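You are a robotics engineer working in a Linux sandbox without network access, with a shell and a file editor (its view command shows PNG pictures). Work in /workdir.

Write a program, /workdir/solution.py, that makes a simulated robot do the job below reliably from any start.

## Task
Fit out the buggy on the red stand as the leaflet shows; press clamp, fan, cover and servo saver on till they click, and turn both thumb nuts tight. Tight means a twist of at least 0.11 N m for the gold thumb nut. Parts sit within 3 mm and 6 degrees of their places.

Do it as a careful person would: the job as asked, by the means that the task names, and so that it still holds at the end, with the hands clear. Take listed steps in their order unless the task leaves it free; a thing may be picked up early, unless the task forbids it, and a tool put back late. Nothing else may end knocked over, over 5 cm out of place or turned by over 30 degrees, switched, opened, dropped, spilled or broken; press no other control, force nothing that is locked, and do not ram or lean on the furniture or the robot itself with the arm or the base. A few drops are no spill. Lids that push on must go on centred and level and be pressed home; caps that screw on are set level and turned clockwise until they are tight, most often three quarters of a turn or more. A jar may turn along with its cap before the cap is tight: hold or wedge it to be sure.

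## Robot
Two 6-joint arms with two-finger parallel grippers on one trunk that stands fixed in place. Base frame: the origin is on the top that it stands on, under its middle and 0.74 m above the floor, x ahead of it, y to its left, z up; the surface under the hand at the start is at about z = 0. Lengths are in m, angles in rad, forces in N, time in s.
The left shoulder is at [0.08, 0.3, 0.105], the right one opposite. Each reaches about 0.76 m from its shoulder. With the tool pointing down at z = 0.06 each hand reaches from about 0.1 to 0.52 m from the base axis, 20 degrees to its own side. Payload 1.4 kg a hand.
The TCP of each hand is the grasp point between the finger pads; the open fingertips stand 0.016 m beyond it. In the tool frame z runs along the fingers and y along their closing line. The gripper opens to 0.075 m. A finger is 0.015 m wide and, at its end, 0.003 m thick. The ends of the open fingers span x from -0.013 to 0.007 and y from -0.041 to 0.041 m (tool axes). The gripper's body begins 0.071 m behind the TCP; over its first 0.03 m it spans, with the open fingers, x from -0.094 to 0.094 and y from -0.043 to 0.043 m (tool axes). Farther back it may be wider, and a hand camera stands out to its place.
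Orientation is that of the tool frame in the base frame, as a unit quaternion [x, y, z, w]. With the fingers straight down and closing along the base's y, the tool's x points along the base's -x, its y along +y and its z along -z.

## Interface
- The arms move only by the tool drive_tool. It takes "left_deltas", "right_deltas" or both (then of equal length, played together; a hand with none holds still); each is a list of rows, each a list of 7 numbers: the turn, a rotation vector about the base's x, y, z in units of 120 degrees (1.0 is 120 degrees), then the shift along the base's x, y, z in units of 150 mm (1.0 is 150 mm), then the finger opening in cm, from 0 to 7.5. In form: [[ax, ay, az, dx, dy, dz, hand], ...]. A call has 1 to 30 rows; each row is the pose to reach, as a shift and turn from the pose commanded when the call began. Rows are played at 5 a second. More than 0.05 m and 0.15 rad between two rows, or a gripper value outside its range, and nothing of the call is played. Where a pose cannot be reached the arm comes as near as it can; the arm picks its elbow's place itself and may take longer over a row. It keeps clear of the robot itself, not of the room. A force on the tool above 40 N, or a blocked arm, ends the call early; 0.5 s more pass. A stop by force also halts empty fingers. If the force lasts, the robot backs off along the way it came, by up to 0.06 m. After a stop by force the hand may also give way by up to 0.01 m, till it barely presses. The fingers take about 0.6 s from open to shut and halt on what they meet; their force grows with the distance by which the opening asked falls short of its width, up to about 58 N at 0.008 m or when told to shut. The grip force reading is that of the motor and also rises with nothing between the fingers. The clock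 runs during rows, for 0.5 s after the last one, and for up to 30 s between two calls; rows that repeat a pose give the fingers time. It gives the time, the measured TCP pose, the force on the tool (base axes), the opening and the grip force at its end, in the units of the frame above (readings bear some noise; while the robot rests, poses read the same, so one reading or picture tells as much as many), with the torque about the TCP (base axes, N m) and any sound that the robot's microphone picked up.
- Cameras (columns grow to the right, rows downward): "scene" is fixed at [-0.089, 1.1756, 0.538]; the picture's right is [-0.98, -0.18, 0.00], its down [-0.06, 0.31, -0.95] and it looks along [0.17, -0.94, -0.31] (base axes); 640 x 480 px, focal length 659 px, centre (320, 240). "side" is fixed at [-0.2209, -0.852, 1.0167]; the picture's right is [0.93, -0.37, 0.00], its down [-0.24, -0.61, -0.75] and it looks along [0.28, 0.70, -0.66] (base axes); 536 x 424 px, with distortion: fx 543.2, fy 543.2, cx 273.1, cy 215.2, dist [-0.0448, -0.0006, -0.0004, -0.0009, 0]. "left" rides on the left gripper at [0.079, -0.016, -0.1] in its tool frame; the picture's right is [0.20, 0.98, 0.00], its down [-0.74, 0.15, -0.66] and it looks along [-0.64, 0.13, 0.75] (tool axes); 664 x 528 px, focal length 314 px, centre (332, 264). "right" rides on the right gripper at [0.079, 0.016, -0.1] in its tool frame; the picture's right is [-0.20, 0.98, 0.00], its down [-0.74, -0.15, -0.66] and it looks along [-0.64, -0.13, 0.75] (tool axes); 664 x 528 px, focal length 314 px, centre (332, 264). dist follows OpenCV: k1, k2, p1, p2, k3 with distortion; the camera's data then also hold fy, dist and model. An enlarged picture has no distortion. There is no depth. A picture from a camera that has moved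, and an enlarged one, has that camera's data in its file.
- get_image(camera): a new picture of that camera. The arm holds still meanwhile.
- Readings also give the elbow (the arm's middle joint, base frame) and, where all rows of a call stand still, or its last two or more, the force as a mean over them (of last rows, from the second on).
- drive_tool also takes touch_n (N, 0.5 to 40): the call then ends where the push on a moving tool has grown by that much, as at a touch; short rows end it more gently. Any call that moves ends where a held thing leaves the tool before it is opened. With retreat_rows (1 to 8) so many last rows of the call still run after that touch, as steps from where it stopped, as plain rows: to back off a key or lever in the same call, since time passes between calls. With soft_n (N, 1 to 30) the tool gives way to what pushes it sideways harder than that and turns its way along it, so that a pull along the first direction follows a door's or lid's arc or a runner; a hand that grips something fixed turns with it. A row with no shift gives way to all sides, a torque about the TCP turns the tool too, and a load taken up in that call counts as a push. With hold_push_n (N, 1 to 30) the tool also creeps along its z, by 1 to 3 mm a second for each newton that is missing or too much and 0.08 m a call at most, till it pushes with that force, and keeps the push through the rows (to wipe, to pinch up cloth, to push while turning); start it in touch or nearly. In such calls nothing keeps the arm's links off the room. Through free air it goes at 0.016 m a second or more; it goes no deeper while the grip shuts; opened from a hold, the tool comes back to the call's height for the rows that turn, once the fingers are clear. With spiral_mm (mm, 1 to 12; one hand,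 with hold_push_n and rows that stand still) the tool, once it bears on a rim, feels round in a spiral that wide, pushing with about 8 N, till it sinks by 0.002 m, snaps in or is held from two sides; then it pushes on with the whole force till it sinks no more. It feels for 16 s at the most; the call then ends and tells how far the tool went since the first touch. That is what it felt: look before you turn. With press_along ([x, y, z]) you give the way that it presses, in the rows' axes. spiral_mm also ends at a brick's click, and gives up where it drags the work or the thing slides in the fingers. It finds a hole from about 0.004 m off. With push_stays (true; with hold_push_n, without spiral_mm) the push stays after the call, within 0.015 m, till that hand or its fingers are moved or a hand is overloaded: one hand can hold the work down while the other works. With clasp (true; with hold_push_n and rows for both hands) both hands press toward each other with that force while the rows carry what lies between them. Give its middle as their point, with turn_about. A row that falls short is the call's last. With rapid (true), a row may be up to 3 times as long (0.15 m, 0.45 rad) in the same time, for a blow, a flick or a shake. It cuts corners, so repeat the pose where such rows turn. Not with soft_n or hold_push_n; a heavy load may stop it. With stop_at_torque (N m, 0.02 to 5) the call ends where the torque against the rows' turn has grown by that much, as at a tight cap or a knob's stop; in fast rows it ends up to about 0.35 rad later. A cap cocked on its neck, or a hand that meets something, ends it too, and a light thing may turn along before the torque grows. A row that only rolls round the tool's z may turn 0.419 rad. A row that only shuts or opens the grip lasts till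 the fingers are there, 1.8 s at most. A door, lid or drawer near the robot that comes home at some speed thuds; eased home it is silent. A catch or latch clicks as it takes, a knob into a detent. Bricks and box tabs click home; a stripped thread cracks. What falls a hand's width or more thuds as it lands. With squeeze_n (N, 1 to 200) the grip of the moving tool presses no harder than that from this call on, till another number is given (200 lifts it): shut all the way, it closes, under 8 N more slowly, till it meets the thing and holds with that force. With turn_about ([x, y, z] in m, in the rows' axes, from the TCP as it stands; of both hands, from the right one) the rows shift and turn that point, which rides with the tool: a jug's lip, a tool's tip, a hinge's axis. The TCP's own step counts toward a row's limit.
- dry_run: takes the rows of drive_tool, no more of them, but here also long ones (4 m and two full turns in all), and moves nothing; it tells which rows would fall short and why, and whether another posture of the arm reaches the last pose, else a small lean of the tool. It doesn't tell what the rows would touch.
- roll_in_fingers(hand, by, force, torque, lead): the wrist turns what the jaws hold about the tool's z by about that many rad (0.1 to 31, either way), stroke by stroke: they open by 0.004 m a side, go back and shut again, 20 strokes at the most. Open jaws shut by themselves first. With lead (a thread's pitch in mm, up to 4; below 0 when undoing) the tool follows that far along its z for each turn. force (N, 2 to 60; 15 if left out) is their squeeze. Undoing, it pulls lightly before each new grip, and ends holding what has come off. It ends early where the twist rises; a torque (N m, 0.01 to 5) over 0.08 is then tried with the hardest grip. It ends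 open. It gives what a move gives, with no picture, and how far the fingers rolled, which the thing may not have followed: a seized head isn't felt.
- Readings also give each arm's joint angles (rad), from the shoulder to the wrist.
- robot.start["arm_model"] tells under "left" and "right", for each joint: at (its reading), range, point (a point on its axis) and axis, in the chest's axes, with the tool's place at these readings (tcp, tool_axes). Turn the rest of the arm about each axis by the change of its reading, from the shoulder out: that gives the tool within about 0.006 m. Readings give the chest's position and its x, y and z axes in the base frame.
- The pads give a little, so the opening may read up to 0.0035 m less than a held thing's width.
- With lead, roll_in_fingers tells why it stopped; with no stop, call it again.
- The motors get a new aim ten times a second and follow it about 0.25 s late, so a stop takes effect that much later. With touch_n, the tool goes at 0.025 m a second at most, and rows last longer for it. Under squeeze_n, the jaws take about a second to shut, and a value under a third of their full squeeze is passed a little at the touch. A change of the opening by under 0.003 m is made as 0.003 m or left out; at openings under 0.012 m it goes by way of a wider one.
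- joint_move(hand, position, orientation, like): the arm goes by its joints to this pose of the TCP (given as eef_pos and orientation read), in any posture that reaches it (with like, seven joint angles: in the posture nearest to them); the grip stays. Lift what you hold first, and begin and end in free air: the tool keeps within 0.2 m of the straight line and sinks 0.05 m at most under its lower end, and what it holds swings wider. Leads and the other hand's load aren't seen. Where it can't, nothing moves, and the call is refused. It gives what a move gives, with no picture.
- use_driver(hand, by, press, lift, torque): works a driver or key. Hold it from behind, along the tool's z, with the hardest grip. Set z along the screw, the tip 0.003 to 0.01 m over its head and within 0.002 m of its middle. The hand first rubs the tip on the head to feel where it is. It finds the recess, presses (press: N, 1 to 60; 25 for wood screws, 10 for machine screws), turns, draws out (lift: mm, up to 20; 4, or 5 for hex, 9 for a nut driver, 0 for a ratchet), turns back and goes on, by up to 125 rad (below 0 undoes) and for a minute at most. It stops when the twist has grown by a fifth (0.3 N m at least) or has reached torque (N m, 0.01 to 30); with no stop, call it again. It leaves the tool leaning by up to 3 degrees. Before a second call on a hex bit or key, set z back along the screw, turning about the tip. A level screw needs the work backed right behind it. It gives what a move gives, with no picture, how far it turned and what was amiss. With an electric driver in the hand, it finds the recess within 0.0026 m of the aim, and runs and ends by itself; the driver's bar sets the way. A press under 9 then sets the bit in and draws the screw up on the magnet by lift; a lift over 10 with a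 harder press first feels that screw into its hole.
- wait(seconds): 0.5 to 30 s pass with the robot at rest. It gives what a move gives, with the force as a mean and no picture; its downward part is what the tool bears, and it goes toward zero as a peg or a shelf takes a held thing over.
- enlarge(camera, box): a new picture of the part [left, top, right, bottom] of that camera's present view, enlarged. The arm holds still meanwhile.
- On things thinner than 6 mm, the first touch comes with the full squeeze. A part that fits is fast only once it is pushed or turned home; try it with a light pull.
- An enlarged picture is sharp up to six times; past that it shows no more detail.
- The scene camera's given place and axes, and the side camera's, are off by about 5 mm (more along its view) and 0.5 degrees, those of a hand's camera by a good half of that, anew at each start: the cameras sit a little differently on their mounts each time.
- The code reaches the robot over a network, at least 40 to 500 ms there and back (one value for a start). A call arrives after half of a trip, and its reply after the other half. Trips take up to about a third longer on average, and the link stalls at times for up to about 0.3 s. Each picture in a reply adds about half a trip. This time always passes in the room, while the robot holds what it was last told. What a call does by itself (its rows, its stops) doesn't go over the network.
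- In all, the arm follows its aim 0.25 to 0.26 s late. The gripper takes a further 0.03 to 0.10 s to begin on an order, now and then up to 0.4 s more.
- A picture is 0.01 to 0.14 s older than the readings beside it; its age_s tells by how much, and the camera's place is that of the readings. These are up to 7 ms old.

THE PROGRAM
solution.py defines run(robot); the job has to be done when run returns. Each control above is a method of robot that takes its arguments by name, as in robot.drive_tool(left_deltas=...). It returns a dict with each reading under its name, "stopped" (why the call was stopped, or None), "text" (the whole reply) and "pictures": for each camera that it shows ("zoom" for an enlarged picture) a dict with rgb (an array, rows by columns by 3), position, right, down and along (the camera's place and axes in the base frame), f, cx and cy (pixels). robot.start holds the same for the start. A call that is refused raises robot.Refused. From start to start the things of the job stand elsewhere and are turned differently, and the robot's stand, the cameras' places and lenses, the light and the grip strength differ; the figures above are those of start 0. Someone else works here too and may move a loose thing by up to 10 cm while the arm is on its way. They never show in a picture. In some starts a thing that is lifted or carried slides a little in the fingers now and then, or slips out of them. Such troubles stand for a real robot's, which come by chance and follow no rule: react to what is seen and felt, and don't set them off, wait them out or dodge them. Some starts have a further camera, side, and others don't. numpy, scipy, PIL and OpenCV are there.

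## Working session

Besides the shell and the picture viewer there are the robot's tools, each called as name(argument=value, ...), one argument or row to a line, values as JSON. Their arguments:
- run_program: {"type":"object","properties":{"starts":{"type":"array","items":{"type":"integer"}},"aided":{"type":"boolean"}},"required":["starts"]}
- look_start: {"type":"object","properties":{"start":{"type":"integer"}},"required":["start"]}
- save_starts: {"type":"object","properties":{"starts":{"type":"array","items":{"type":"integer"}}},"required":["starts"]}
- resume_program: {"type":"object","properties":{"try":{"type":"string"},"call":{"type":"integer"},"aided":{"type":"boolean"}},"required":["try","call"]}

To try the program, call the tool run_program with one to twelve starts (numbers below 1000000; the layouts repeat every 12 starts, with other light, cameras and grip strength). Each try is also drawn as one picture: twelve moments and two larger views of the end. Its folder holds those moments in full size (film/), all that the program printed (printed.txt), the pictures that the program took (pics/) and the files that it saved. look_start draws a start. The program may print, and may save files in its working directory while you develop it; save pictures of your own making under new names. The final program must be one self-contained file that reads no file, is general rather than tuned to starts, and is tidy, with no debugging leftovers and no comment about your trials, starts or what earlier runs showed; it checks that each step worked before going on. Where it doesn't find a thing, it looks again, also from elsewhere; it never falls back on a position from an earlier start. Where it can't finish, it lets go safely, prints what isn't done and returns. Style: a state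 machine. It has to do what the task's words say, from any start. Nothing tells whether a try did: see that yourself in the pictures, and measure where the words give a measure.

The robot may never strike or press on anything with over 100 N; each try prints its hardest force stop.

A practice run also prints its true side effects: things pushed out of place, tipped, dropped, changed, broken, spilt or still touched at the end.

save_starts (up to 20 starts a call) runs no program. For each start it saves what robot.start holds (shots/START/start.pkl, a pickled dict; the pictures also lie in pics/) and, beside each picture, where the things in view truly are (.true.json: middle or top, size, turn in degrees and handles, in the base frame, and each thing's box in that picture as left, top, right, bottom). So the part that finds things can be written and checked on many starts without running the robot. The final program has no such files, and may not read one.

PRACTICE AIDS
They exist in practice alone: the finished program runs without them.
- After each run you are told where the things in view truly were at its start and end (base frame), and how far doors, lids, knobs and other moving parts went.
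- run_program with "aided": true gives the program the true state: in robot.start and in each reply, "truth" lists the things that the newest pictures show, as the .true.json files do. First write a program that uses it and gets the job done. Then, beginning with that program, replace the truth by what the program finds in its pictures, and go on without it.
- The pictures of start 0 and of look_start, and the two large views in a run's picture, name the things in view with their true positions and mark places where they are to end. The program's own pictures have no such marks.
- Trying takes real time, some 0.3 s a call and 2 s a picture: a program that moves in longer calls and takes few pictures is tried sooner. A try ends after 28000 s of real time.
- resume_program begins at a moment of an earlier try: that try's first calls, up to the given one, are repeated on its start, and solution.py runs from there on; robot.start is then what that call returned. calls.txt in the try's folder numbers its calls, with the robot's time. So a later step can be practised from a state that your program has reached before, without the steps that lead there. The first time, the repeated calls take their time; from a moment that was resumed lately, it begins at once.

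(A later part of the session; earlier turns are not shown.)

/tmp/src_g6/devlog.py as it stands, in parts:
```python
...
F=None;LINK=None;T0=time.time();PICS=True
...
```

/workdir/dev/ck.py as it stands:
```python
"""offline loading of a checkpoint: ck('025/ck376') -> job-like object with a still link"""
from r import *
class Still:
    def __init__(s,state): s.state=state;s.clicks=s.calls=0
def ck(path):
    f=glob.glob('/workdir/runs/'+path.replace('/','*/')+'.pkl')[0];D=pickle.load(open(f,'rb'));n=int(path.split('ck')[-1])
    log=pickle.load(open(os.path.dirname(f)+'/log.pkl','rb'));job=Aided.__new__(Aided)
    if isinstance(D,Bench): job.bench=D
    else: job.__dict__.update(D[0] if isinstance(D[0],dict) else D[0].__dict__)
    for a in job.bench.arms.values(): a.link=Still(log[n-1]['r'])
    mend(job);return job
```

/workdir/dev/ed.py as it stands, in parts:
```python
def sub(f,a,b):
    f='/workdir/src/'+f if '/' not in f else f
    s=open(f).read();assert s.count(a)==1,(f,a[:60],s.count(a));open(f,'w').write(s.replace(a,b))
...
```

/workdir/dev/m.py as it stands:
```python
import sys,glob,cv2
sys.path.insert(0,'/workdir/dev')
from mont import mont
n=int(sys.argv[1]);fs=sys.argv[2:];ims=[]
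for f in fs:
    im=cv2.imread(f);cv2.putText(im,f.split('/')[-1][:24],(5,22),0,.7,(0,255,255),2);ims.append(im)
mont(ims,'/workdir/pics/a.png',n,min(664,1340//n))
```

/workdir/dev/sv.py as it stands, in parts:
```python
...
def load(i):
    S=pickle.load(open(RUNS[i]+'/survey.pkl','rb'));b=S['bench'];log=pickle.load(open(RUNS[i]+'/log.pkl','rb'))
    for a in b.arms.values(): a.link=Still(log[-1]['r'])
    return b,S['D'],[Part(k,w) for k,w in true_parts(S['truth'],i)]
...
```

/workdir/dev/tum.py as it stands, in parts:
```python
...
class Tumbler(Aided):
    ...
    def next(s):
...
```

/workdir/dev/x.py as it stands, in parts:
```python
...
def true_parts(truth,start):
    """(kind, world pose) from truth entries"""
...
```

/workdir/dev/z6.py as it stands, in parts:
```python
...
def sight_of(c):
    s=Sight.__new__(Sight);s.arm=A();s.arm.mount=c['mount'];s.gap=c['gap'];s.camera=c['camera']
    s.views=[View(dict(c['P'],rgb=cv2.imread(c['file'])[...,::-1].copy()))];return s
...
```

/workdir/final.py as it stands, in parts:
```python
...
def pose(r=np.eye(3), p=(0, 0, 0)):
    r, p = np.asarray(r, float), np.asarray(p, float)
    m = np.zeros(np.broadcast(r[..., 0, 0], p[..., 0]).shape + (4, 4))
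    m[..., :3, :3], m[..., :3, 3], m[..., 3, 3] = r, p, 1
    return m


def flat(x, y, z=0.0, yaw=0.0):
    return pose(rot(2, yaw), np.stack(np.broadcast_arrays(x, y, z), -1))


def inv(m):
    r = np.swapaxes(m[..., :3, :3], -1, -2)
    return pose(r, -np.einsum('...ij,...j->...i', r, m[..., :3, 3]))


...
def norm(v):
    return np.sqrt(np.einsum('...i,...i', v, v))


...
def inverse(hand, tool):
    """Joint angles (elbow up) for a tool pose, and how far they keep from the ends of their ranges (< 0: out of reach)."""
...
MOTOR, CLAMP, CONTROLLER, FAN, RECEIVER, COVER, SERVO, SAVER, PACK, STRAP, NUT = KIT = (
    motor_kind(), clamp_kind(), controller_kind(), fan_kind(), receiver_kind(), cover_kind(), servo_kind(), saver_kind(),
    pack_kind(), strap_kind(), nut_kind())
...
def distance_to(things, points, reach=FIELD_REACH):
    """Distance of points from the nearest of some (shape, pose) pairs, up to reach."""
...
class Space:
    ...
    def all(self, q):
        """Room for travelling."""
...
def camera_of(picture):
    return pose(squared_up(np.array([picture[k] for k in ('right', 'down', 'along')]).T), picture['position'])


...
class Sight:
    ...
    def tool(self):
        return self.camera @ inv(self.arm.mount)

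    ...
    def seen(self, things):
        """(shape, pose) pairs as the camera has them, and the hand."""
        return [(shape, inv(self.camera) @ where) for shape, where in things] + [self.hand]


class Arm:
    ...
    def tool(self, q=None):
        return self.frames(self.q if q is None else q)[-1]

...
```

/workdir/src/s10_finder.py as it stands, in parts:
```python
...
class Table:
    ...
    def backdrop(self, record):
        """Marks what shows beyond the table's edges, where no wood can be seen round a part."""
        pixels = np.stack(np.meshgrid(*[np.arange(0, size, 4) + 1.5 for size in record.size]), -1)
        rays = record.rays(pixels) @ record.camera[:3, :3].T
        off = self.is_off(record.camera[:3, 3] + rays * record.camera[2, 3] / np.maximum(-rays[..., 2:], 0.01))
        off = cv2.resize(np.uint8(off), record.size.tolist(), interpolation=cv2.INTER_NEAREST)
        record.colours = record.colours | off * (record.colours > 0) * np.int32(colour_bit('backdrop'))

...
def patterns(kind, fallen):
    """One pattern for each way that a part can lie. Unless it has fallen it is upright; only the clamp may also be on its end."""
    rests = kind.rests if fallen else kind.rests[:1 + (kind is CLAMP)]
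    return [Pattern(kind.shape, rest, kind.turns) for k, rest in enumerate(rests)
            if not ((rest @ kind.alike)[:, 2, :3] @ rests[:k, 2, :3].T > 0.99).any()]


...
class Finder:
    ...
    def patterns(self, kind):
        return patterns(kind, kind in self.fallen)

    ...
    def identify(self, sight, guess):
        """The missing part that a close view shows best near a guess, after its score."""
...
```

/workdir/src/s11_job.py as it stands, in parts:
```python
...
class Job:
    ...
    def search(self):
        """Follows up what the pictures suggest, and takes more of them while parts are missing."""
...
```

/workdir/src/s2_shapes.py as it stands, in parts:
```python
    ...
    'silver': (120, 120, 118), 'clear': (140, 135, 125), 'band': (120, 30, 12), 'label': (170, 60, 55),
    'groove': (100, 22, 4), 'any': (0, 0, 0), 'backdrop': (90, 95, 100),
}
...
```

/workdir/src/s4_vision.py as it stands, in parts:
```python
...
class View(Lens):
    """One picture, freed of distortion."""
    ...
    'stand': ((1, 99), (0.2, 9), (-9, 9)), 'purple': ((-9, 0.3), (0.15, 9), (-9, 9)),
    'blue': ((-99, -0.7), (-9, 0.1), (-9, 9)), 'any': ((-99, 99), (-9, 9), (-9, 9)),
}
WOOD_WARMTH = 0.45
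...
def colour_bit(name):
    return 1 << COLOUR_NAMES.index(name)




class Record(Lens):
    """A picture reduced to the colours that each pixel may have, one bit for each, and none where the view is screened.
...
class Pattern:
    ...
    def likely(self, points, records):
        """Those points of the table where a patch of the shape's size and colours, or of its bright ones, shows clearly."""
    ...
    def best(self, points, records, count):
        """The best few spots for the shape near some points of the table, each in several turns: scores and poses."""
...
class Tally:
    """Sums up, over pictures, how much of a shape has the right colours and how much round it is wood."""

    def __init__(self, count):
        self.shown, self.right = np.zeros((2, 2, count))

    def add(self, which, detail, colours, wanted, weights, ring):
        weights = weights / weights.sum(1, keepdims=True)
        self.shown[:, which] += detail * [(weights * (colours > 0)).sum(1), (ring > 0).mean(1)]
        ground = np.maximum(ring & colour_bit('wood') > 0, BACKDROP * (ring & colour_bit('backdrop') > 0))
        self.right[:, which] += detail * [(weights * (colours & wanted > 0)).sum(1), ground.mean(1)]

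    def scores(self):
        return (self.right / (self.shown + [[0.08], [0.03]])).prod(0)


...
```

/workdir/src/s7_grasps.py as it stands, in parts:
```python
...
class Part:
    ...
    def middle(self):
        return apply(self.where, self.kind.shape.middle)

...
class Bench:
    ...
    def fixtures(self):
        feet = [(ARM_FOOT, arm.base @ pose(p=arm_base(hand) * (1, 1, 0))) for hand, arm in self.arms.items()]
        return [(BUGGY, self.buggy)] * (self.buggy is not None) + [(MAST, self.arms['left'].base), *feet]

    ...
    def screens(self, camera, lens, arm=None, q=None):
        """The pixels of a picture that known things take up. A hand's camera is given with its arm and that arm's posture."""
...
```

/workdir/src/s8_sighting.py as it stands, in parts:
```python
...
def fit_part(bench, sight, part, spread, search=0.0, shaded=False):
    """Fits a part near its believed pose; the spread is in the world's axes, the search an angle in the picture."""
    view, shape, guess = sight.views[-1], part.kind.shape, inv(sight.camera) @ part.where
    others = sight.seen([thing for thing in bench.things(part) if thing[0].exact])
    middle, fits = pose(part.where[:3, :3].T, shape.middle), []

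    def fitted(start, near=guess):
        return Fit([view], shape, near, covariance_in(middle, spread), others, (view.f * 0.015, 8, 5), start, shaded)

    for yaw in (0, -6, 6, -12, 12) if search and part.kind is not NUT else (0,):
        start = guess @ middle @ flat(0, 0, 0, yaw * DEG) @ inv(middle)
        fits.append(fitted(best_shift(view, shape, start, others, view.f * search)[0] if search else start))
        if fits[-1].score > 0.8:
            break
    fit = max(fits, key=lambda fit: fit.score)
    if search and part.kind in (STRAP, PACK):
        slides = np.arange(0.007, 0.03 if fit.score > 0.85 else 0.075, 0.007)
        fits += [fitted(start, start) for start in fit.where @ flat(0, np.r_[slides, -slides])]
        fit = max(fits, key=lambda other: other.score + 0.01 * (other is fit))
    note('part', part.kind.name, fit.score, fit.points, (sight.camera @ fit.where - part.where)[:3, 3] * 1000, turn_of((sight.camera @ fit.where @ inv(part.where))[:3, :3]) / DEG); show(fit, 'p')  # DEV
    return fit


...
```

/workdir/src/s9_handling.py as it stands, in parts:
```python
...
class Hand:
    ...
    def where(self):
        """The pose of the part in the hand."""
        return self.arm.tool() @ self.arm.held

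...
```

```bash
cd /workdir; sed -n 235,356p src/s4_vision.py; python dev/m.py 4 runs/048_start109/fit0159p.jpg runs/048_start108/fit0416p.jpg
```

```text
        pixels = view.project(points)
        keep = (points[:, 2] > 0.02) & view.inside(pixels, 4)
        edge, t, points, pixels = edge[keep], t[keep], points[keep], pixels[keep]
        along = unit(view.project(points + 1e-4 * unit(seen[edge, 1] - seen[edge, 0])) - pixels)
        across = along[:, ::-1] * (-1, 1)
        rays = view.rays(np.vstack([pixels + s * across for s in (-0.3, 0.3, -2.5, 2.5)]))
        hits = cast([(shape, where), *others], rays)
        distance, colour, normal, thing = [h.reshape((4, len(pixels)) + h.shape[1:]) for h in hits]
        depth = norm(points)
        own = thing[:2] == 0
        keep = (distance[:2].max(0) > depth - 0.0008) & own.any(0) & (own | (distance[:2] > depth - 0.0012)).all(0)
        unknown = colour == COLOUR_NAMES.index('any')
        keep &= ~(unknown & (thing == 0)).any(0) & (colour[0] == colour[2]) & (colour[1] == colour[3])
        keep &= (colour[0] != colour[1]) | ((normal[0] * normal[1]).sum(1) < 0.8) & (colour[0] != COLOUR_NAMES.index('black'))
        self.contrast = COLOUR_FEATURES[colour[1]] - COLOUR_FEATURES[colour[0]]
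        self.plain = (colour[0] == colour[1]) | unknown.any(0)
        self.contrast, self.plain, self.colours = self.contrast[keep], self.plain[keep], colour[:2, keep].T
        self.edge, self.t = edge[keep], t[keep]
        self.points, self.pixels, self.across = apply(inv(where), points[keep]), pixels[keep], across[keep]
        self.spacing = spacing

    def candidates(self, reach, step, shaded):
        """The strength and the exact offset of each edge that the picture shows across each point, within reach steps.

        A shape that is shaded may be darker than things that it would outshine in the open.
        """
        offsets = np.arange(-reach - 3, reach + 4)[:, None, None] * step
        along = self.across[:, ::-1] * (1, -1)
        grid = np.swapaxes(self.pixels + offsets * self.across, 0, 1)
        rgb = sum(self.view.sample(grid + s * step * along[:, None]) for s in (-1.2, 0, 1.2)) / 3
        profile = features(rgb)
        change = profile[:, 3:-1] - profile[:, 1:-3]
        expected = self.contrast * (0.6, 1.5, 1.5)
        signed = np.einsum('ijk,ik->ij', change * (1, 1.5, 1.5), unit(expected))
        unsigned = 0.5 * np.abs(change[..., 0])
        value = np.where(self.plain[:, None], unsigned, np.maximum(signed, shaded * unsigned))
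        value /= value + np.where(self.plain, 0.1, np.clip(0.12 * norm(expected), 0.04, 0.15))[:, None]
        here = value[:, 1:-1]
        strength = here * ((here >= value[:, :-2]) & (here > value[:, 2:]) & (here > 0.25))
        slope = rgb[:, 2:] - rgb[:, :-2]
        near = np.einsum('ijck,ijc->ijk', np.lib.stride_tricks.sliding_window_view(slope, 5, 1), slope[:, 2:-2])
        top = near[..., 1:4].argmax(-1)[..., None]
        before, peak, after = np.moveaxis(np.take_along_axis(near, top + np.arange(3), -1), -1, 0)
        fine = np.clip(0.5 * (before - after) / np.minimum(before - 2 * peak + after, -1e-6), -0.6, 0.6)
        return strength, (np.arange(-reach, reach + 1) + top[..., 0] - 1 + fine) * step

    def slopes(self, where):
        """How each point moves across its edge (px) with a small step of the shape in its own frame."""
        seen = apply(where, self.points)
        push = np.c_[self.across, -(self.across * seen[:, :2]).sum(1) / seen[:, 2]] * self.view.f / seen[:, 2:]
        push = push @ where[:3, :3]
        return np.c_[push, np.cross(self.points, push)]

    def offsets(self, where):
        return ((self.view.project(apply(where, self.points)) - self.pixels) * self.across).sum(1)


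class Fit:
    """The pose of a shape in a camera that best explains the edges in some pictures, given a guess and its spread."""

    def __init__(self, views, shape, guess, spread, others=(), reaches=(10, 5, 3), start=None, shaded=False):
        prior = np.diag(1 / np.square(spread)) if np.ndim(spread) == 1 else np.linalg.inv(spread)
        self.where = guess if start is None else start
        self.information, self.score, self.points, self.matches = np.zeros((6, 6)), 0.0, 0, []
        finest = max(v.f for v in views)
        for reach in reaches:
            found = []
            for view in views:
                outline = Outline(view, shape, self.where, others)
                if len(outline.points):
                    span = max(3.0, reach * view.f / finest)
                    step = max(1.0, span / 14)
                    found.append((outline, span, *outline.candidates(int(span / step) + 1, step, shaded)))
            if not found:
                self.score = 0.0
                return
            for narrow in (0.6, 0.4, 0.25, 0.2):
                self.refine(found, narrow, guess, prior)

    def refine(self, found, narrow, guess, prior):
        information, pull, self.matches, good, total = np.zeros((6, 6)), np.zeros(6), [], 0.0, 0.0
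        for outline, span, strength, offset in found:
            width = max(0.8, narrow * span)
            miss = offset - outline.offsets(self.where)[:, None]
            value = strength ** 2 * np.exp(-0.5 * (miss / width) ** 2)
            best = value.argmax(1)[:, None]
            weight, miss = np.take_along_axis(value, best, 1)[:, 0], np.take_along_axis(miss, best, 1)[:, 0]
            slopes = outline.slopes(self.where)
            share = weight * min(1.0, outline.spacing / 12) / (1.2 * width) ** 2
            information += slopes.T @ (slopes * share[:, None])
            pull += slopes.T @ (share * miss)
            counts = np.where(outline.plain, 0.2, 1.0) * outline.spacing / outline.view.f
            good += (counts * np.minimum(1, weight / 0.25)).sum()
            total += counts.sum()
            self.matches.append((outline, miss, weight))
        step = np.linalg.solve(information + prior, pull - prior @ step_of(inv(guess) @ self.where))
        self.where = self.where @ nudge(step)
        self.information, self.score = information, good / total
        self.points = sum(len(outline.points) for outline, *_ in found)


def best_shift(view, shape, where, others=(), reach=40):
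    """Turns a camera's guess of a shape's pose by the shift of its outline that meets the most edges."""
    outline = Outline(view, shape, where, others, 300)
    use = ~outline.plain
    if use.sum() < 12:
        return where, 0.0
    step = max(1.0, reach / 24)
    n = int(reach / step)
    shifts = np.stack(np.meshgrid(*[np.arange(-n, n + 1) * step] * 2), -1).reshape(-1, 2)
    smooth = cv2.GaussianBlur(features(view.rgb), (0, 0), 0.7 * step)
    slope = np.dstack([cv2.Sobel(smooth, cv2.CV_32F, 1, 0), cv2.Sobel(smooth, cv2.CV_32F, 0, 1)]) * step / 4
    at = np.rint(outline.pixels[use, None] + shifts).astype(int)
    inside = view.inside(at)
    at = np.clip(at, 0, view.size - 1)
    expected = unit(outline.contrast[use] * (0.6, 1.5, 1.5)) * (1, 1.5, 1.5)
    pattern = np.float32(np.hstack([expected * outline.across[use, :1], expected * outline.across[use, 1:]]))
    value = np.einsum('ijk,ik->ij', slope[at[..., 1], at[..., 0]], pattern)
    score = (value / (np.abs(value) + 0.12) * inside).mean(0)
    middle = outline.pixels[use].mean(0)
    a, b = view.rays(np.array([middle, middle + shifts[score.argmax()]]))
    return pose(turn(np.cross(a, b))) @ where, score.max()
```

View /workdir/pics/a.png

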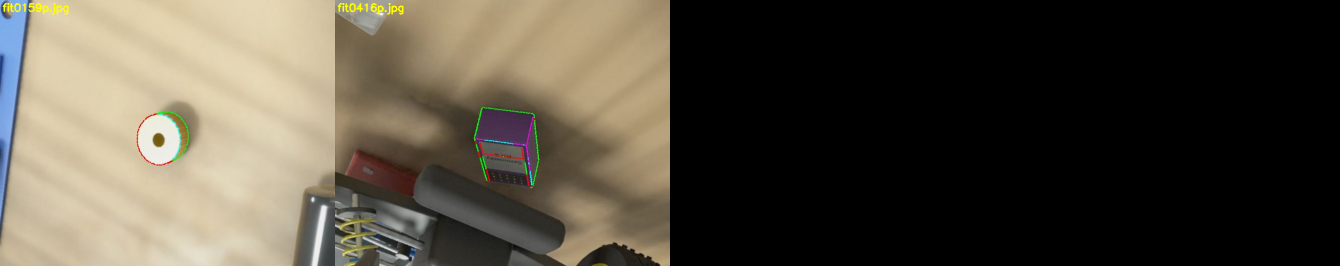

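```bash
cd /workdir/dev; cat > /tmp/e.py <<'E'
import sys; sys.path.insert(0,'/workdir/dev')
from ed import *
sub('s2_shapes.py', "'backdrop': (90, 95, 100),", "'backdrop': (90, 95, 100), 'glare': (240, 240, 225),")
sub('s4_vision.py', """    'blue': ((-99, -0.7), (-9, 0.1), (-9, 9)), 'any': ((-99, 99), (-9, 9), (-9, 9)),
""", """    'blue': ((-99, -0.7), (-9, 0.1), (-9, 9)), 'glare': ((-0.4, 1.35), (-0.3, 0.07), (0.06, 9)),
    'any': ((-99, 99), (-9, 9), (-9, 9)),
""")
sub('s4_vision.py', '''    """Sums up, over pictures, how much of a shape has the right colours and how much round it is wood."""
''', '''    """Sums up, over pictures, how much of a shape has the right colours and how much round it is wood.

    Gold may mirror a lamp, so glare tells neither for it nor against it.
    """
''')
sub('s4_vision.py', """        weights = weights / weights.sum(1, keepdims=True)
""", """        weights = weights / weights.sum(1, keepdims=True)
        colours = np.where((wanted == colour_bit('gold')) & (colours & colour_bit('glare') > 0), 0, colours)
""")
sub('s8_sighting.py', """    middle, fits = pose(part.where[:3, :3].T, shape.middle), []
""", """    middle, fits, shaded = pose(part.where[:3, :3].T, shape.middle), [], shaded or part.kind is NUT
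""")
sub('s4_vision.py', "A shape that is shaded may be darker than things that it would outshine in the open.", "A shape that is shaded, or that glares, may stand out from its ground in the other way.")
E
python /tmp/e.py; cat > z11.py <<'E'
from z6 import *
import json,copy
for run in sys.argv[1:]:
    R=glob.glob(f'/workdir/runs/{run}')[0];s=int(R.split('start')[-1]);log=pickle.load(open(R+'/log.pkl','rb'))
    n=min(int(f.split('ck')[-1][:-4]) for f in glob.glob(R+'/ck*.pkl'));job=ck(R.split('/')[-1]+f'/ck{n}');F=job.finder;b=job.bench
    pc=[e for e in log if e and e['name'] in('get_image','enlarge')]
    fs=sorted((f for f in glob.glob(R+'/pics/*.png') if not f.split('/')[-1].startswith('000')),key=lambda f:int(f.split('/')[-1].split('_')[0]))
    new=[];old=[]
    for e,f in zip(pc,fs):
        if e['name']!='get_image' or e['n']>n or e['n']<20: continue
        arm=b.arms[e['args']['camera']];P=json.load(open(f[:-4]+'.json'));q=inverse(arm.hand,camera_of(P)@inv(arm.stated_mount))[0];cam=arm.tool(q)@arm.mount
        v=View(dict(P,rgb=cv2.imread(f)[...,::-1].copy()));r=Record(v,cam,cv2.dilate(b.screens(cam,v,arm,q),np.ones((5,5))));b.table.backdrop(r);new.append(r)
        o=copy.copy(r);o.colours=r.colours&~colour_bit('glare');old.append(o)
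    T=[w[:2,3] for k,w in true_parts([t for t in {(t['name'],tuple(t['centre'])):t for e in log[:n] for t in e['r'].get('truth') or []}.values()],s) if k is NUT]
    taken=[p.thing for p in b.parts if p.kind is not NUT]+b.fixtures();cells=F.cells[distance_to(taken,F.cells+Z*.004)>.003];pat=patterns(NUT,False)[0]
    for name,rec in (('old',old),('new',new)):
        g=pat.best(pat.likely(cells,rec),rec,5);seen=[];out=[]
        for sc,w in sorted(g,key=lambda x:-x[0]):
            if all(norm(w[:2,3]-x)>.01 for x in seen): seen.append(w[:2,3]);out.append(f"{sc:.2f}{'*' if min(norm(w[:2,3]-t) for t in T)<.01 else ''}")
        print(run,name,len(rec),out)
E
(python z11.py 048_start109 048_start102 047_start96 050_start112 050_start113 > /tmp/a.txt 2>&1 & python z11.py 048_start108 050_start114 050_start116 050_start120 050_start121 > /tmp/b.txt 2>&1; wait); cat /tmp/a.txt /tmp/b.txt
```

```text
048_start109 old 54 ['0.40', '0.31*', '0.28', '0.27']
048_start109 new 54 ['0.50*', '0.44', '0.37', '0.36']
048_start102 old 34 ['0.33', '0.27']
048_start102 new 34 ['0.36', '0.35']
047_start96 old 31 ['0.39', '0.33']
047_start96 new 31 ['0.42', '0.40']
050_start112 old 40 ['0.31', '0.27', '0.25']
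050_start112 new 40 ['0.35', '0.28']
050_start113 old 36 ['0.37']
050_start113 new 36 ['0.39', '0.29']
048_start108 old 47 ['0.28', '0.19', '0.16']
048_start108 new 47 ['0.38', '0.28', '0.25']
050_start114 old 36 ['0.26', '0.15', '0.15', '0.11']
050_start114 new 36 ['0.41', '0.33']
050_start116 old 41 ['0.27', '0.24']
050_start116 new 41 ['0.39', '0.35', '0.35']
050_start120 old 33 ['0.30', '0.26']
050_start120 new 33 ['0.37', '0.35']
050_start121 old 35 ['0.31', '0.27']
050_start121 new 35 ['0.40', '0.39', '0.29']
```

```bash
cd /workdir/dev; cat > z12.py <<'E'
from z6 import *
import json,re
for R in sorted(glob.glob('/workdir/runs/04[78]_*')+glob.glob('/workdir/runs/050_*'))[int(sys.argv[1])::2]:
    if not os.path.exists(R+'/log.pkl') or not glob.glob(R+'/ck*.pkl'): continue
    L=open(R+'/out.txt').read().split('CHECKPOINT')[0]
    G=[(float(m[1]),float(m[2]),int(m[3]),float(m[4])) for m in re.finditer(r'guess thumb nut [\d.]+ \[([-\d.]+) ([-\d.]+)\]\n(?:.*(?:buggy|part|cand|collar|turned).*\n)*?(\d+) \d+s identified ([\d.]+)',L)]
    G=[g for g in G if g[3]<.6]
    if not G: continue
    log=pickle.load(open(R+'/log.pkl','rb'));n=min(int(f.split('ck')[-1][:-4]) for f in glob.glob(R+'/ck*.pkl'));job=ck(R.split('/')[-1]+f'/ck{n}');F=job.finder;b=job.bench
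    nuts=[p.middle[:2]*1000 for p in b.parts if p.kind is NUT];b.parts=[p for p in b.parts if p.kind is not NUT];F.missing=lambda:[NUT]
    pc=[e for e in log if e and e['name'] in('get_image','enlarge')]
    fs=sorted((f for f in glob.glob(R+'/pics/*.png') if not f.split('/')[-1].startswith('000')),key=lambda f:int(f.split('/')[-1].split('_')[0]))
    for x,y,call,old in G:
        e,f=next((e,f) for e,f in zip(pc,fs) if e['n']==call)
        arm=b.arms[e['args']['camera']];P=json.load(open(f[:-4]+'.json'));q=inverse(arm.hand,camera_of(P)@inv(arm.stated_mount))[0]
        s=sight_of(dict(P=P,file=f,mount=arm.mount,gap=.075,camera=arm.tool(q)@arm.mount));s.arm=arm;s.q=q
        sc,p=F.identify(s,Part(NUT,flat(x/1000,y/1000)))
        print(R[-8:],call,(x,y),old,'->',round(float(sc),2),'TRUE' if any(norm(t-(x,y))<15 for t in nuts) else '')
E
(python z12.py 0 > /tmp/a.txt 2>&1 & python z12.py 1 > /tmp/b.txt 2>&1; wait); cat /tmp/a.txt /tmp/b.txt
```

```text
_start98 109 (16.6, -430.7) 0.16 -> 0.17 
start101 94 (-6.1, 125.0) 0.0 -> 0.0 TRUE
start109 112 (-7.6, -425.6) 0.03 -> 0.1 
start109 125 (23.9, -430.7) 0.17 -> 0.2 
start109 128 (-10.7, -435.6) 0.13 -> 0.07 
start109 143 (27.6, -430.2) 0.09 -> 0.19 
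start109 146 (28.4, -456.1) 0.14 -> 0.16 
start109 159 (-192.9, -211.7) 0.27 -> 0.62 
start109 162 (28.4, -456.4) 0.1 -> 0.14 
start109 165 (27.6, -430.2) 0.14 -> 0.21 
start109 168 (-8.2, -430.9) 0.14 -> 0.19 
start112 81 (-159.0, -146.4) 0.29 -> 0.36 TRUE
start112 135 (-159.0, -145.8) 0.4 -> 0.6 TRUE
start116 73 (-93.8, 7.9) 0.22 -> 0.77 TRUE
start116 127 (22.0, -427.9) 0.12 -> 0.14 
_start92 78 (-94.3, 8.0) 0.33 -> 0.74 TRUE
_start92 129 (15.8, -427.6) 0.12 -> 0.14 
_start94 104 (28.5, 241.2) 0.54 -> 0.84 TRUE
```

```bash
cd /workdir; sed -n 1,215p src/s9_handling.py | grep -v "^$" | sed -n '8,$p' | awk 'NR<33 || NR>56'; grep -n "def resting" -A12 src/*.py
```

```text
class Lost(Trouble):
    """A part is not where it was believed to be."""
class Shoved(Trouble):
    """The buggy is not where it was believed to be."""
class Hand:
    """What an arm does with parts."""
    def __init__(self, bench, arm):
        self.bench, self.arm = bench, arm
    @property
    def where(self):
        """The pose of the part in the hand."""
        return self.arm.tool() @ self.arm.held
    def go(self, tool, gap=None):
        self.bench.travel(self.arm, self.arm.solve(tool)[0], gap)
    def carry(self, poses, step=0.012, force=None, point=None):
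        """Leads the part through some poses; at the last one it bears with a force on a point given in its own frame."""
        point = apply(poses[-1], np.zeros(3) if point is None else point)
        self.arm.glide([where @ inv(self.arm.held) for where in poses], step, None, force, point)
    def hover(self, where, tolerance=0.0006):
        self.carry([where])
        self.arm.settle(where @ inv(self.arm.held), tolerance)
    # Taking and leaving
    def look_again(self, part, where):
        """Has a last look at a part, and one more for as long as it is not quite where it was.
        The motor's flanks mirror the table, so less of its outline shows. A part that has just been confirmed from
        elsewhere may be hidden from here.
        """
        arm, part.where, confirmed, part.confirmed = self.arm, where, part.confirmed, False
        for _ in range(3):
            sight, before = arm.look([zoom_on(arm, corners_round(part.kind, part.where))]), part.middle
            fit = fit_part(self.bench, sight, part, TABLE_SPREAD, 0.05)
            unclear = fit.score < (0.23 if part.kind is MOTOR else 0.3)
        miss = (inv(tool) @ arm.tool())[:3, 3]
        if norm(miss) > 0.005:
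            note('miss', miss * 1000, arm.reading('force'))  # DEV
            raise Trouble(f'the fingers do not get round the {kind.name}')
        arm.set_grip(0)
        note('grip', miss * 1000, arm.gap * 1000, hold.width * 1000, arm.reading('gripper_force'), arm.reading('force'))  # DEV
        if not self.grips(hold):
            self.leave(hold.gap, hold.open_way)
            raise Lost(f'the fingers did not close on the {kind.name} as they should')
        arm.load, arm.held = part, shifted(inv(hold.grasp), -miss * (1, 0, 1))
    def lift(self, hold):
        """Takes the part into free air, bit by bit. One that catches on something is put back."""
        arm, kind = self.arm, self.arm.load.kind
        way = pose(p=np.vstack([0 * Z, along(hold.loaded_way, 0.025)])) @ arm.tool()
        for count, tool in enumerate(way[1:]):
            arm.glide([tool], 0.008)
            note('lifted', self.arm.gap * 1000, self.arm.reading('force'), (self.arm.tool() - tool)[:3, 3] * 1000)  # DEV
            if norm((tool - arm.tool())[:3, 3] * (1, 1, 0.65)) > 0.01:
                arm.failures.append(way[0])
                arm.glide(list(way[count::-1]), 0.008)
                arm.load.where = resting(kind, self.where)
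                self.leave(hold.gap, hold.open_way)
                raise Lost(f'the {kind.name} catches on something')
        if kind in (PACK, STRAP):
            self.check_load()
    def grips(self, hold):
        return abs(self.arm.gap + 0.0007 - hold.width) < 0.003
    def check_load(self, sight=None):
        """Finds how the part sits in the fingers; tells whether it could be made out."""
        arm = self.arm
        if arm.gap < 0.003:
            raise Lost(f'the {arm.load.kind.name} has left the fingers')
        fit = fit_load(self.bench, sight or arm.look([zoom_on(arm, corners_round(arm.load.kind, self.where))]))
        if fit.score > 0.4:
            arm.held = arm.mount @ fit.where
        return fit.score > 0.5
    def has_slid(self, hold):
        slip = self.arm.held @ hold.grasp
        return norm(apply(slip, TIP) - TIP) > 0.007 or norm(turn_of(slip[:3, :3])) > 10 * DEG
    def hardships(self, poses, hold):
        """How hard it is to have the part in these poses, as it now sits in the fingers."""
        return hold_costs(self.bench.space(self.arm), poses @ inv(self.arm.held), hold.width)[0]
    def check_hold(self, hold, wary, sight=None):
        """Makes sure that the part sits in the fingers as planned or, if not wary, at least so that the hand has room."""
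        seen, slid = self.check_load(sight), self.has_slid(hold)
        if (slid or not seen) if wary else slid and np.isinf(self.hardships(hold.tool @ inv(hold.grasp), hold)):
            raise Trouble(f'the {self.arm.load.kind.name} does not sit well in the fingers')
    def leave(self, gap, way):
        """Opens the fingers and draws the hand back."""
        arm = self.arm
        arm.load = None
        arm.glide([arm.tool()])
        arm.set_grip(gap)
        tool = arm.tool()
        arm.glide([shifted(tool, offset) for offset in way], 0.008)
    def back_off(self):
        """Draws the hand, and what it holds, into free air."""
        arm, space = self.arm, self.bench.space(self.arm)
        if space.all(arm.q[None])[0] < 0.008:
            tool, load = arm.tool(), apply(arm.held, skin(arm.load.kind)) if arm.load else finger_cloud(arm.gap, FINGER_EDGES)
            way = way_out(space, tool, arm.gap, load)[1] or [unit(Z - tool[:3, 2]) * 0.03]
            arm.glide([shifted(tool, offset) for offset in way], 0.006)
    def let_go(self, gap):
        self.arm.load = None
        self.arm.set_grip(max(self.arm.gap, gap))
        self.back_off()
    def land(self, where, beyond=0.004):
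        """Lowers the part to a pose and some way beyond; tells how far above that pose it comes to rest."""
        self.hover(shifted(where, Z * 0.003))
        self.carry([shifted(where, -Z * beyond)], 0.0015)
        return (self.where - where)[2, 3]
    def put_down(self, hold):
        """Lays the part on the table. One that has slid in the fingers is levelled only as far as the hand has room for that."""
        part, shares = self.arm.load, np.linspace(0, 1, 5)
        self.go(shifted(hold.tool, hold.loaded_way[-1]))
        self.check_load()
        poses = between(hold.where, hold.tool @ self.arm.held, shares)
        poses = shifted(poses, -Z * apply(poses, part.kind.shape.corners)[..., 2].min(-1, keepdims=True))
        costs = np.max([self.hardships(shifted(poses, offset), hold) for offset in [0 * Z, *hold.loaded_way]], 0)
        where = poses[np.argmin(np.minimum(costs, 30 - 10 * shares) + 5 * shares)]
        note('share', np.round(costs, 1))  # DEV
        self.carry([shifted(where, offset) for offset in hold.loaded_way[::-1]])
        self.land(where)
        part.where = resting(part.kind, self.where)
        note('put down', *self.off(where))  # DEV
        self.leave(hold.gap, hold.open_way)
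    # Raking
    def rake(self, sweep):
        """Pushes a part along with the strap, bit by bit for as long as it yields, and comes back the same way."""
        arm, part = self.arm, sweep.pushed
        sight = arm.look([None, zoom_on(arm, corners_round(STRAP, self.where))])
        self.check_load(sight)
        if self.has_slid(sweep):
            raise Trouble('the strap has slid in the fingers')
        world = fit_buggy(self.bench, sight)
        start = sweep.where if world is None else world @ sweep.where
        way = [shifted(start, offset) for offset in sweep.loaded_way]
        self.carry(way[::-1], 0.008)
        self.hover(start, 0.001)
        for offset in along([sweep.shift], 0.025):
            self.carry([shifted(start, offset)], 0.006, unit(offset) * 0.5 * part.kind.weight, apply(inv(start), part.middle))
            note('raked', offset * 1000, *self.off(shifted(start, offset)))  # DEV
            if (shifted(start, offset) - self.where)[:3, 3] @ unit(offset) > 0.012:
                break
        part.where = shifted(part.where, unit(sweep.shift) * max((self.where - start)[:3, 3] @ unit(sweep.shift) - RAKE_GAP, 0))
        self.carry([start, *way], 0.01)
    # Seating
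    def sight_seat(self, hold):
        """Looks at the part in the hand and at its seat; gives the seat as the arm has it."""
        arm, kind, seat = self.arm, self.arm.load.kind, hold.where
        sight = arm.look([None, zoom_on(arm, np.vstack([corners_round(kind, where) for where in (seat, self.where)]))])
        self.check_hold(hold, False, sight)
        world = fit_buggy(self.bench, sight)
        if world is None:
            raise Shoved('the buggy is not where it was')
        arm.load.where = sight.tool @ arm.held
        versus(arm.load, arm.load.where)  # DEV
        for base in self.bench.parts:
            if base.kind.name == kind.base:
                fit = fit_part(self.bench, sight, base, [0.0005, 0.0005, 0.0003, 0.005, 0.005, 0.015])
                base.where = sight.camera @ fit.where if fit.score > 0.5 else base.where
src/s7_grasps.py:380:def resting(kind, where):
src/s7_grasps.py-381-    """The pose on the table that lies nearest to a given one."""
src/s7_grasps.py-382-    rest = kind.rests[np.argmax(kind.rests[:, 2, :3] @ where[2, :3])]
src/s7_grasps.py-383-    turned = flat(0, 0, 0, yaw_of(where @ inv(rest))) @ rest
src/s7_grasps.py-384-    return shifted(turned, (apply(where, kind.shape.middle) - apply(turned, kind.shape.middle)) * (1, 1, 0))
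src/s7_grasps.py-385-
src/s7_grasps.py-386-
src/s7_grasps.py-387-def release_poses(part, places, grasp):
src/s7_grasps.py-388-    """A part that is turned over is let go on an edge, where it rights itself, so that the hand need not lean so far."""
src/s7_grasps.py-389-    if len(part.rests) == 1:
src/s7_grasps.py-390-        return places
src/s7_grasps.py-391-    tools, corners = places @ grasp, part.kind.shape.corners
src/s7_grasps.py-392-    lean, lying = np.arctan2(-tools[..., 2, 0], -tools[..., 2, 2]), apply(places, corners)
```

```bash
cd /workdir; python - <<'E'
import glob,re,numpy as np,collections
D=collections.defaultdict(list)
for f in glob.glob('runs/04[0278]_*/out.txt')+glob.glob('runs/050_*/out.txt'):
    k=None
    for l in open(f):
        m=re.search(r'MOVE (.*?) (left|right)',l)
        if m: k=m[1]
        m=re.search(r'put down \[(.*?)\]',l)
        if m: D[k].append((float(m[1].split()[2]),f.split('/')[1]+'@'+l.split()[0]))
for k,v in D.items(): print(k,len(v),np.percentile([x[0] for x in v],[0,10,50,90,100]).round(1),[x for x in v if x[0]>3.3])
E
sed -n 76,92p src/s9_handling.py; sed -n 350,378p src/s7_grasps.py; sed -n 400,462p src/s7_grasps.py
```

```text
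clamp 79 [-2.9 -1.3 -0.6  1.1  8.6] [(8.6, '040_start57@195')]
cover 23 [-1.2 -1.  -0.5  0.3  0.8] []
strap 172 [-2.7 -1.8 -0.9  0.1 12.8] [(12.8, '040_start64@353')]
servo saver 26 [-2.6 -1.4 -0.3  0.4  2.1] []
pack 29 [-1.5 -0.8 -0.2  0.8  2.6] []
thumb nut 28 [-2.8 -2.3 -1.6 -0.4  0.1] []
motor 28 [-1.7 -0.7  0.2  0.9  2.9] []
servo 31 [-1.7 -1.6 -0.9 -0.2  0.5] []
receiver 12 [-1.2 -1.1 -0.3  0.   0.3] []
fan 8 [-2.8 -2.5 -1.3 -0.7 -0.6] []
speed controller 19 [-1.6 -1.3 -0.8  0.4  1.3] []
        arm.glide([shifted(tool, offset) for offset in hold.open_way[::-1]] + [near])
        arm.settle(near, 0.001, 2)
        arm.glide([tool], 0.003)
        arm.settle(tool, 0.001, 2)
        miss = (inv(tool) @ arm.tool())[:3, 3]
        if norm(miss) > 0.005:
            note('miss', miss * 1000, arm.reading('force'))  # DEV
            raise Trouble(f'the fingers do not get round the {kind.name}')
        arm.set_grip(0)
        note('grip', miss * 1000, arm.gap * 1000, hold.width * 1000, arm.reading('gripper_force'), arm.reading('force'))  # DEV
        if not self.grips(hold):
            self.leave(hold.gap, hold.open_way)
            raise Lost(f'the fingers did not close on the {kind.name} as they should')
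        arm.load, arm.held = part, shifted(inv(hold.grasp), -miss * (1, 0, 1))

    def lift(self, hold):
        """Takes the part into free air, bit by bit. One that catches on something is put back."""
def table_grid(step):
    x, y = np.meshgrid(np.arange(-0.3, 0.3, step), np.arange(-0.36, 0.36, step))
    return np.c_[x.ravel(), y.ravel(), 0 * x.ravel()]


def free_places(bench, part, away):
    """Poses on the open table, well away from some points, in which a part may be put down, and their costs."""
    points = table_grid(0.025)
    costs = openness_costs(bench, points, part) + edge_costs(bench, points) + norm(points - part.middle)
    costs += sum(shortage(norm((points - point)[:, :2]) - 0.12, 0.08) for point in away)
    chosen = []
    for k in np.argsort(costs)[:np.count_nonzero(costs < costs.min() + 3)]:
        if all(norm(points[k] - points[j]) > 0.04 for j in chosen):
            chosen.append(k)
    yaws = np.arange(18) * 20 * DEG
    places = flat(points[chosen, :1], points[chosen, 1:2], 0, yaws)[:, :, None] @ part.rests
    costs = np.broadcast_to(costs[chosen, None, None], places.shape[:3]).ravel()
    places = places.reshape(-1, 4, 4)
    room = distance_to(bench.things(part), apply(places, skin(part.kind)[::9])).min(-1)
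    return places, costs + shortage(room - 0.01, 0.02)


def reach_costs(arm, tools):
    """A quick guess at how awkward tool poses are."""
    local = inv(arm.base) @ tools
    margin = inverse(arm.hand, local)[1]
    near = norm((local[..., :3, 3] - arm_base(arm.hand))[..., :2]) - 0.12
    return shortage(margin - 0.03, 0.15) + shortage(near, 0.1) + table_costs(arm.hand, tools)

    """Some of the cheapest grasps that also serve on the open table, for each way that the part may be laid there."""
    tools, found = grasps(options.kind)[0], {}
    for rest in part.rests:
        costs = options.costs + table_costs(options.space.arm.hand, release_poses(part, rest, tools) @ tools)
        usable = (index for index in np.argsort(costs)[:4 * count] if np.isfinite(costs[index]) and options.hold(index)[1])
        found.update({index: options.hold(index)[1] for index in itertools.islice(usable, count)})
    return list(found.values())


def turnovers(part):
    """The slanting grasps with which a part can be set upright, rated with the moves that are then still to come."""
    ways = part.kind.grips + part.kind.pinches if len(part.rests) > 1 else []
    return [types.SimpleNamespace(grasp=tool, width=width, cost=10) for heading, width, places in ways if heading is not None
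            for tool in pinch_poses(part.kind, heading, places[0], np.array([-54, -36, 36, 54]) * DEG)]


def staged_move(bench, part, firsts, goals, away=()):
    """The best move to a free place with one of some (space, hold) pairs, rated with the move that can follow it."""
    kind = part.kind
    lasts = [(goal.space, hold) for goal in goals for hold in best_holds(part, goal) + turnovers(part)]
    if not firsts or not lasts:
        return np.inf, None
    places, place_costs = free_places(bench, part, away)
    releases = [release_poses(part, places, hold.grasp)[:, None] for _, hold in firsts]
    variants = [places[:, None] @ kind.alike[::max(1, kind.turns // 4)]] * len(lasts)
    visits = list(zip(firsts + lasts, releases + variants))

    def rated(costs, among):
        drops, lifts = costs[:len(firsts)], costs[len(firsts):]
        return drops, place_costs[among] + lifts.min(0) + STAGING_COST + part.detours

    drops, after = rated(np.array([hold.cost + reach_costs(space.arm, poses @ hold.grasp).min(1)
                                   for (space, hold), poses in visits]), slice(None))
    rough = drops.min(0) + after
    short = np.argsort(rough)[:min(150, np.isfinite(rough).sum())]
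    drops, after = rated(np.array([hold.cost + hold_costs(space, poses[short] @ hold.grasp, hold.width)[0].min(1)
                                   for (space, hold), poses in visits]), short)

    def exact(k):
        row = drops[:, k].argmin()
        space, first = firsts[row]
        drop = Hold(space, kind, first.index, releases[row][short[k], 0])
        return first.cost + drop.cost + after[k], (first, drop)

    return cheapest(drops.min(0) + after, exact, 4)


def direct_move(pick, goal):
    def exact(index):
        (pick_cost, first), (goal_cost, last) = pick.hold(index), goal.hold(index)
        return pick_cost + goal_cost, (first, last)

    return cheapest(pick.costs + goal.costs, exact)


def first_holds(part, picks):
    return [(pick.space, hold) for pick in picks for hold in best_holds(part, pick)]


def next_move(bench, part, picks, goals, away=()):
    """The cost of bringing a part to a goal, and the holds for taking it up and for putting it down next, if there are any."""
    moves = [direct_move(*pair) for pair in zip(picks, goals)]
    if min(cost for cost, _ in moves) > min(p.costs.min() for p in picks) + min(g.costs.min() for g in goals) + STAGING_COST:
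```

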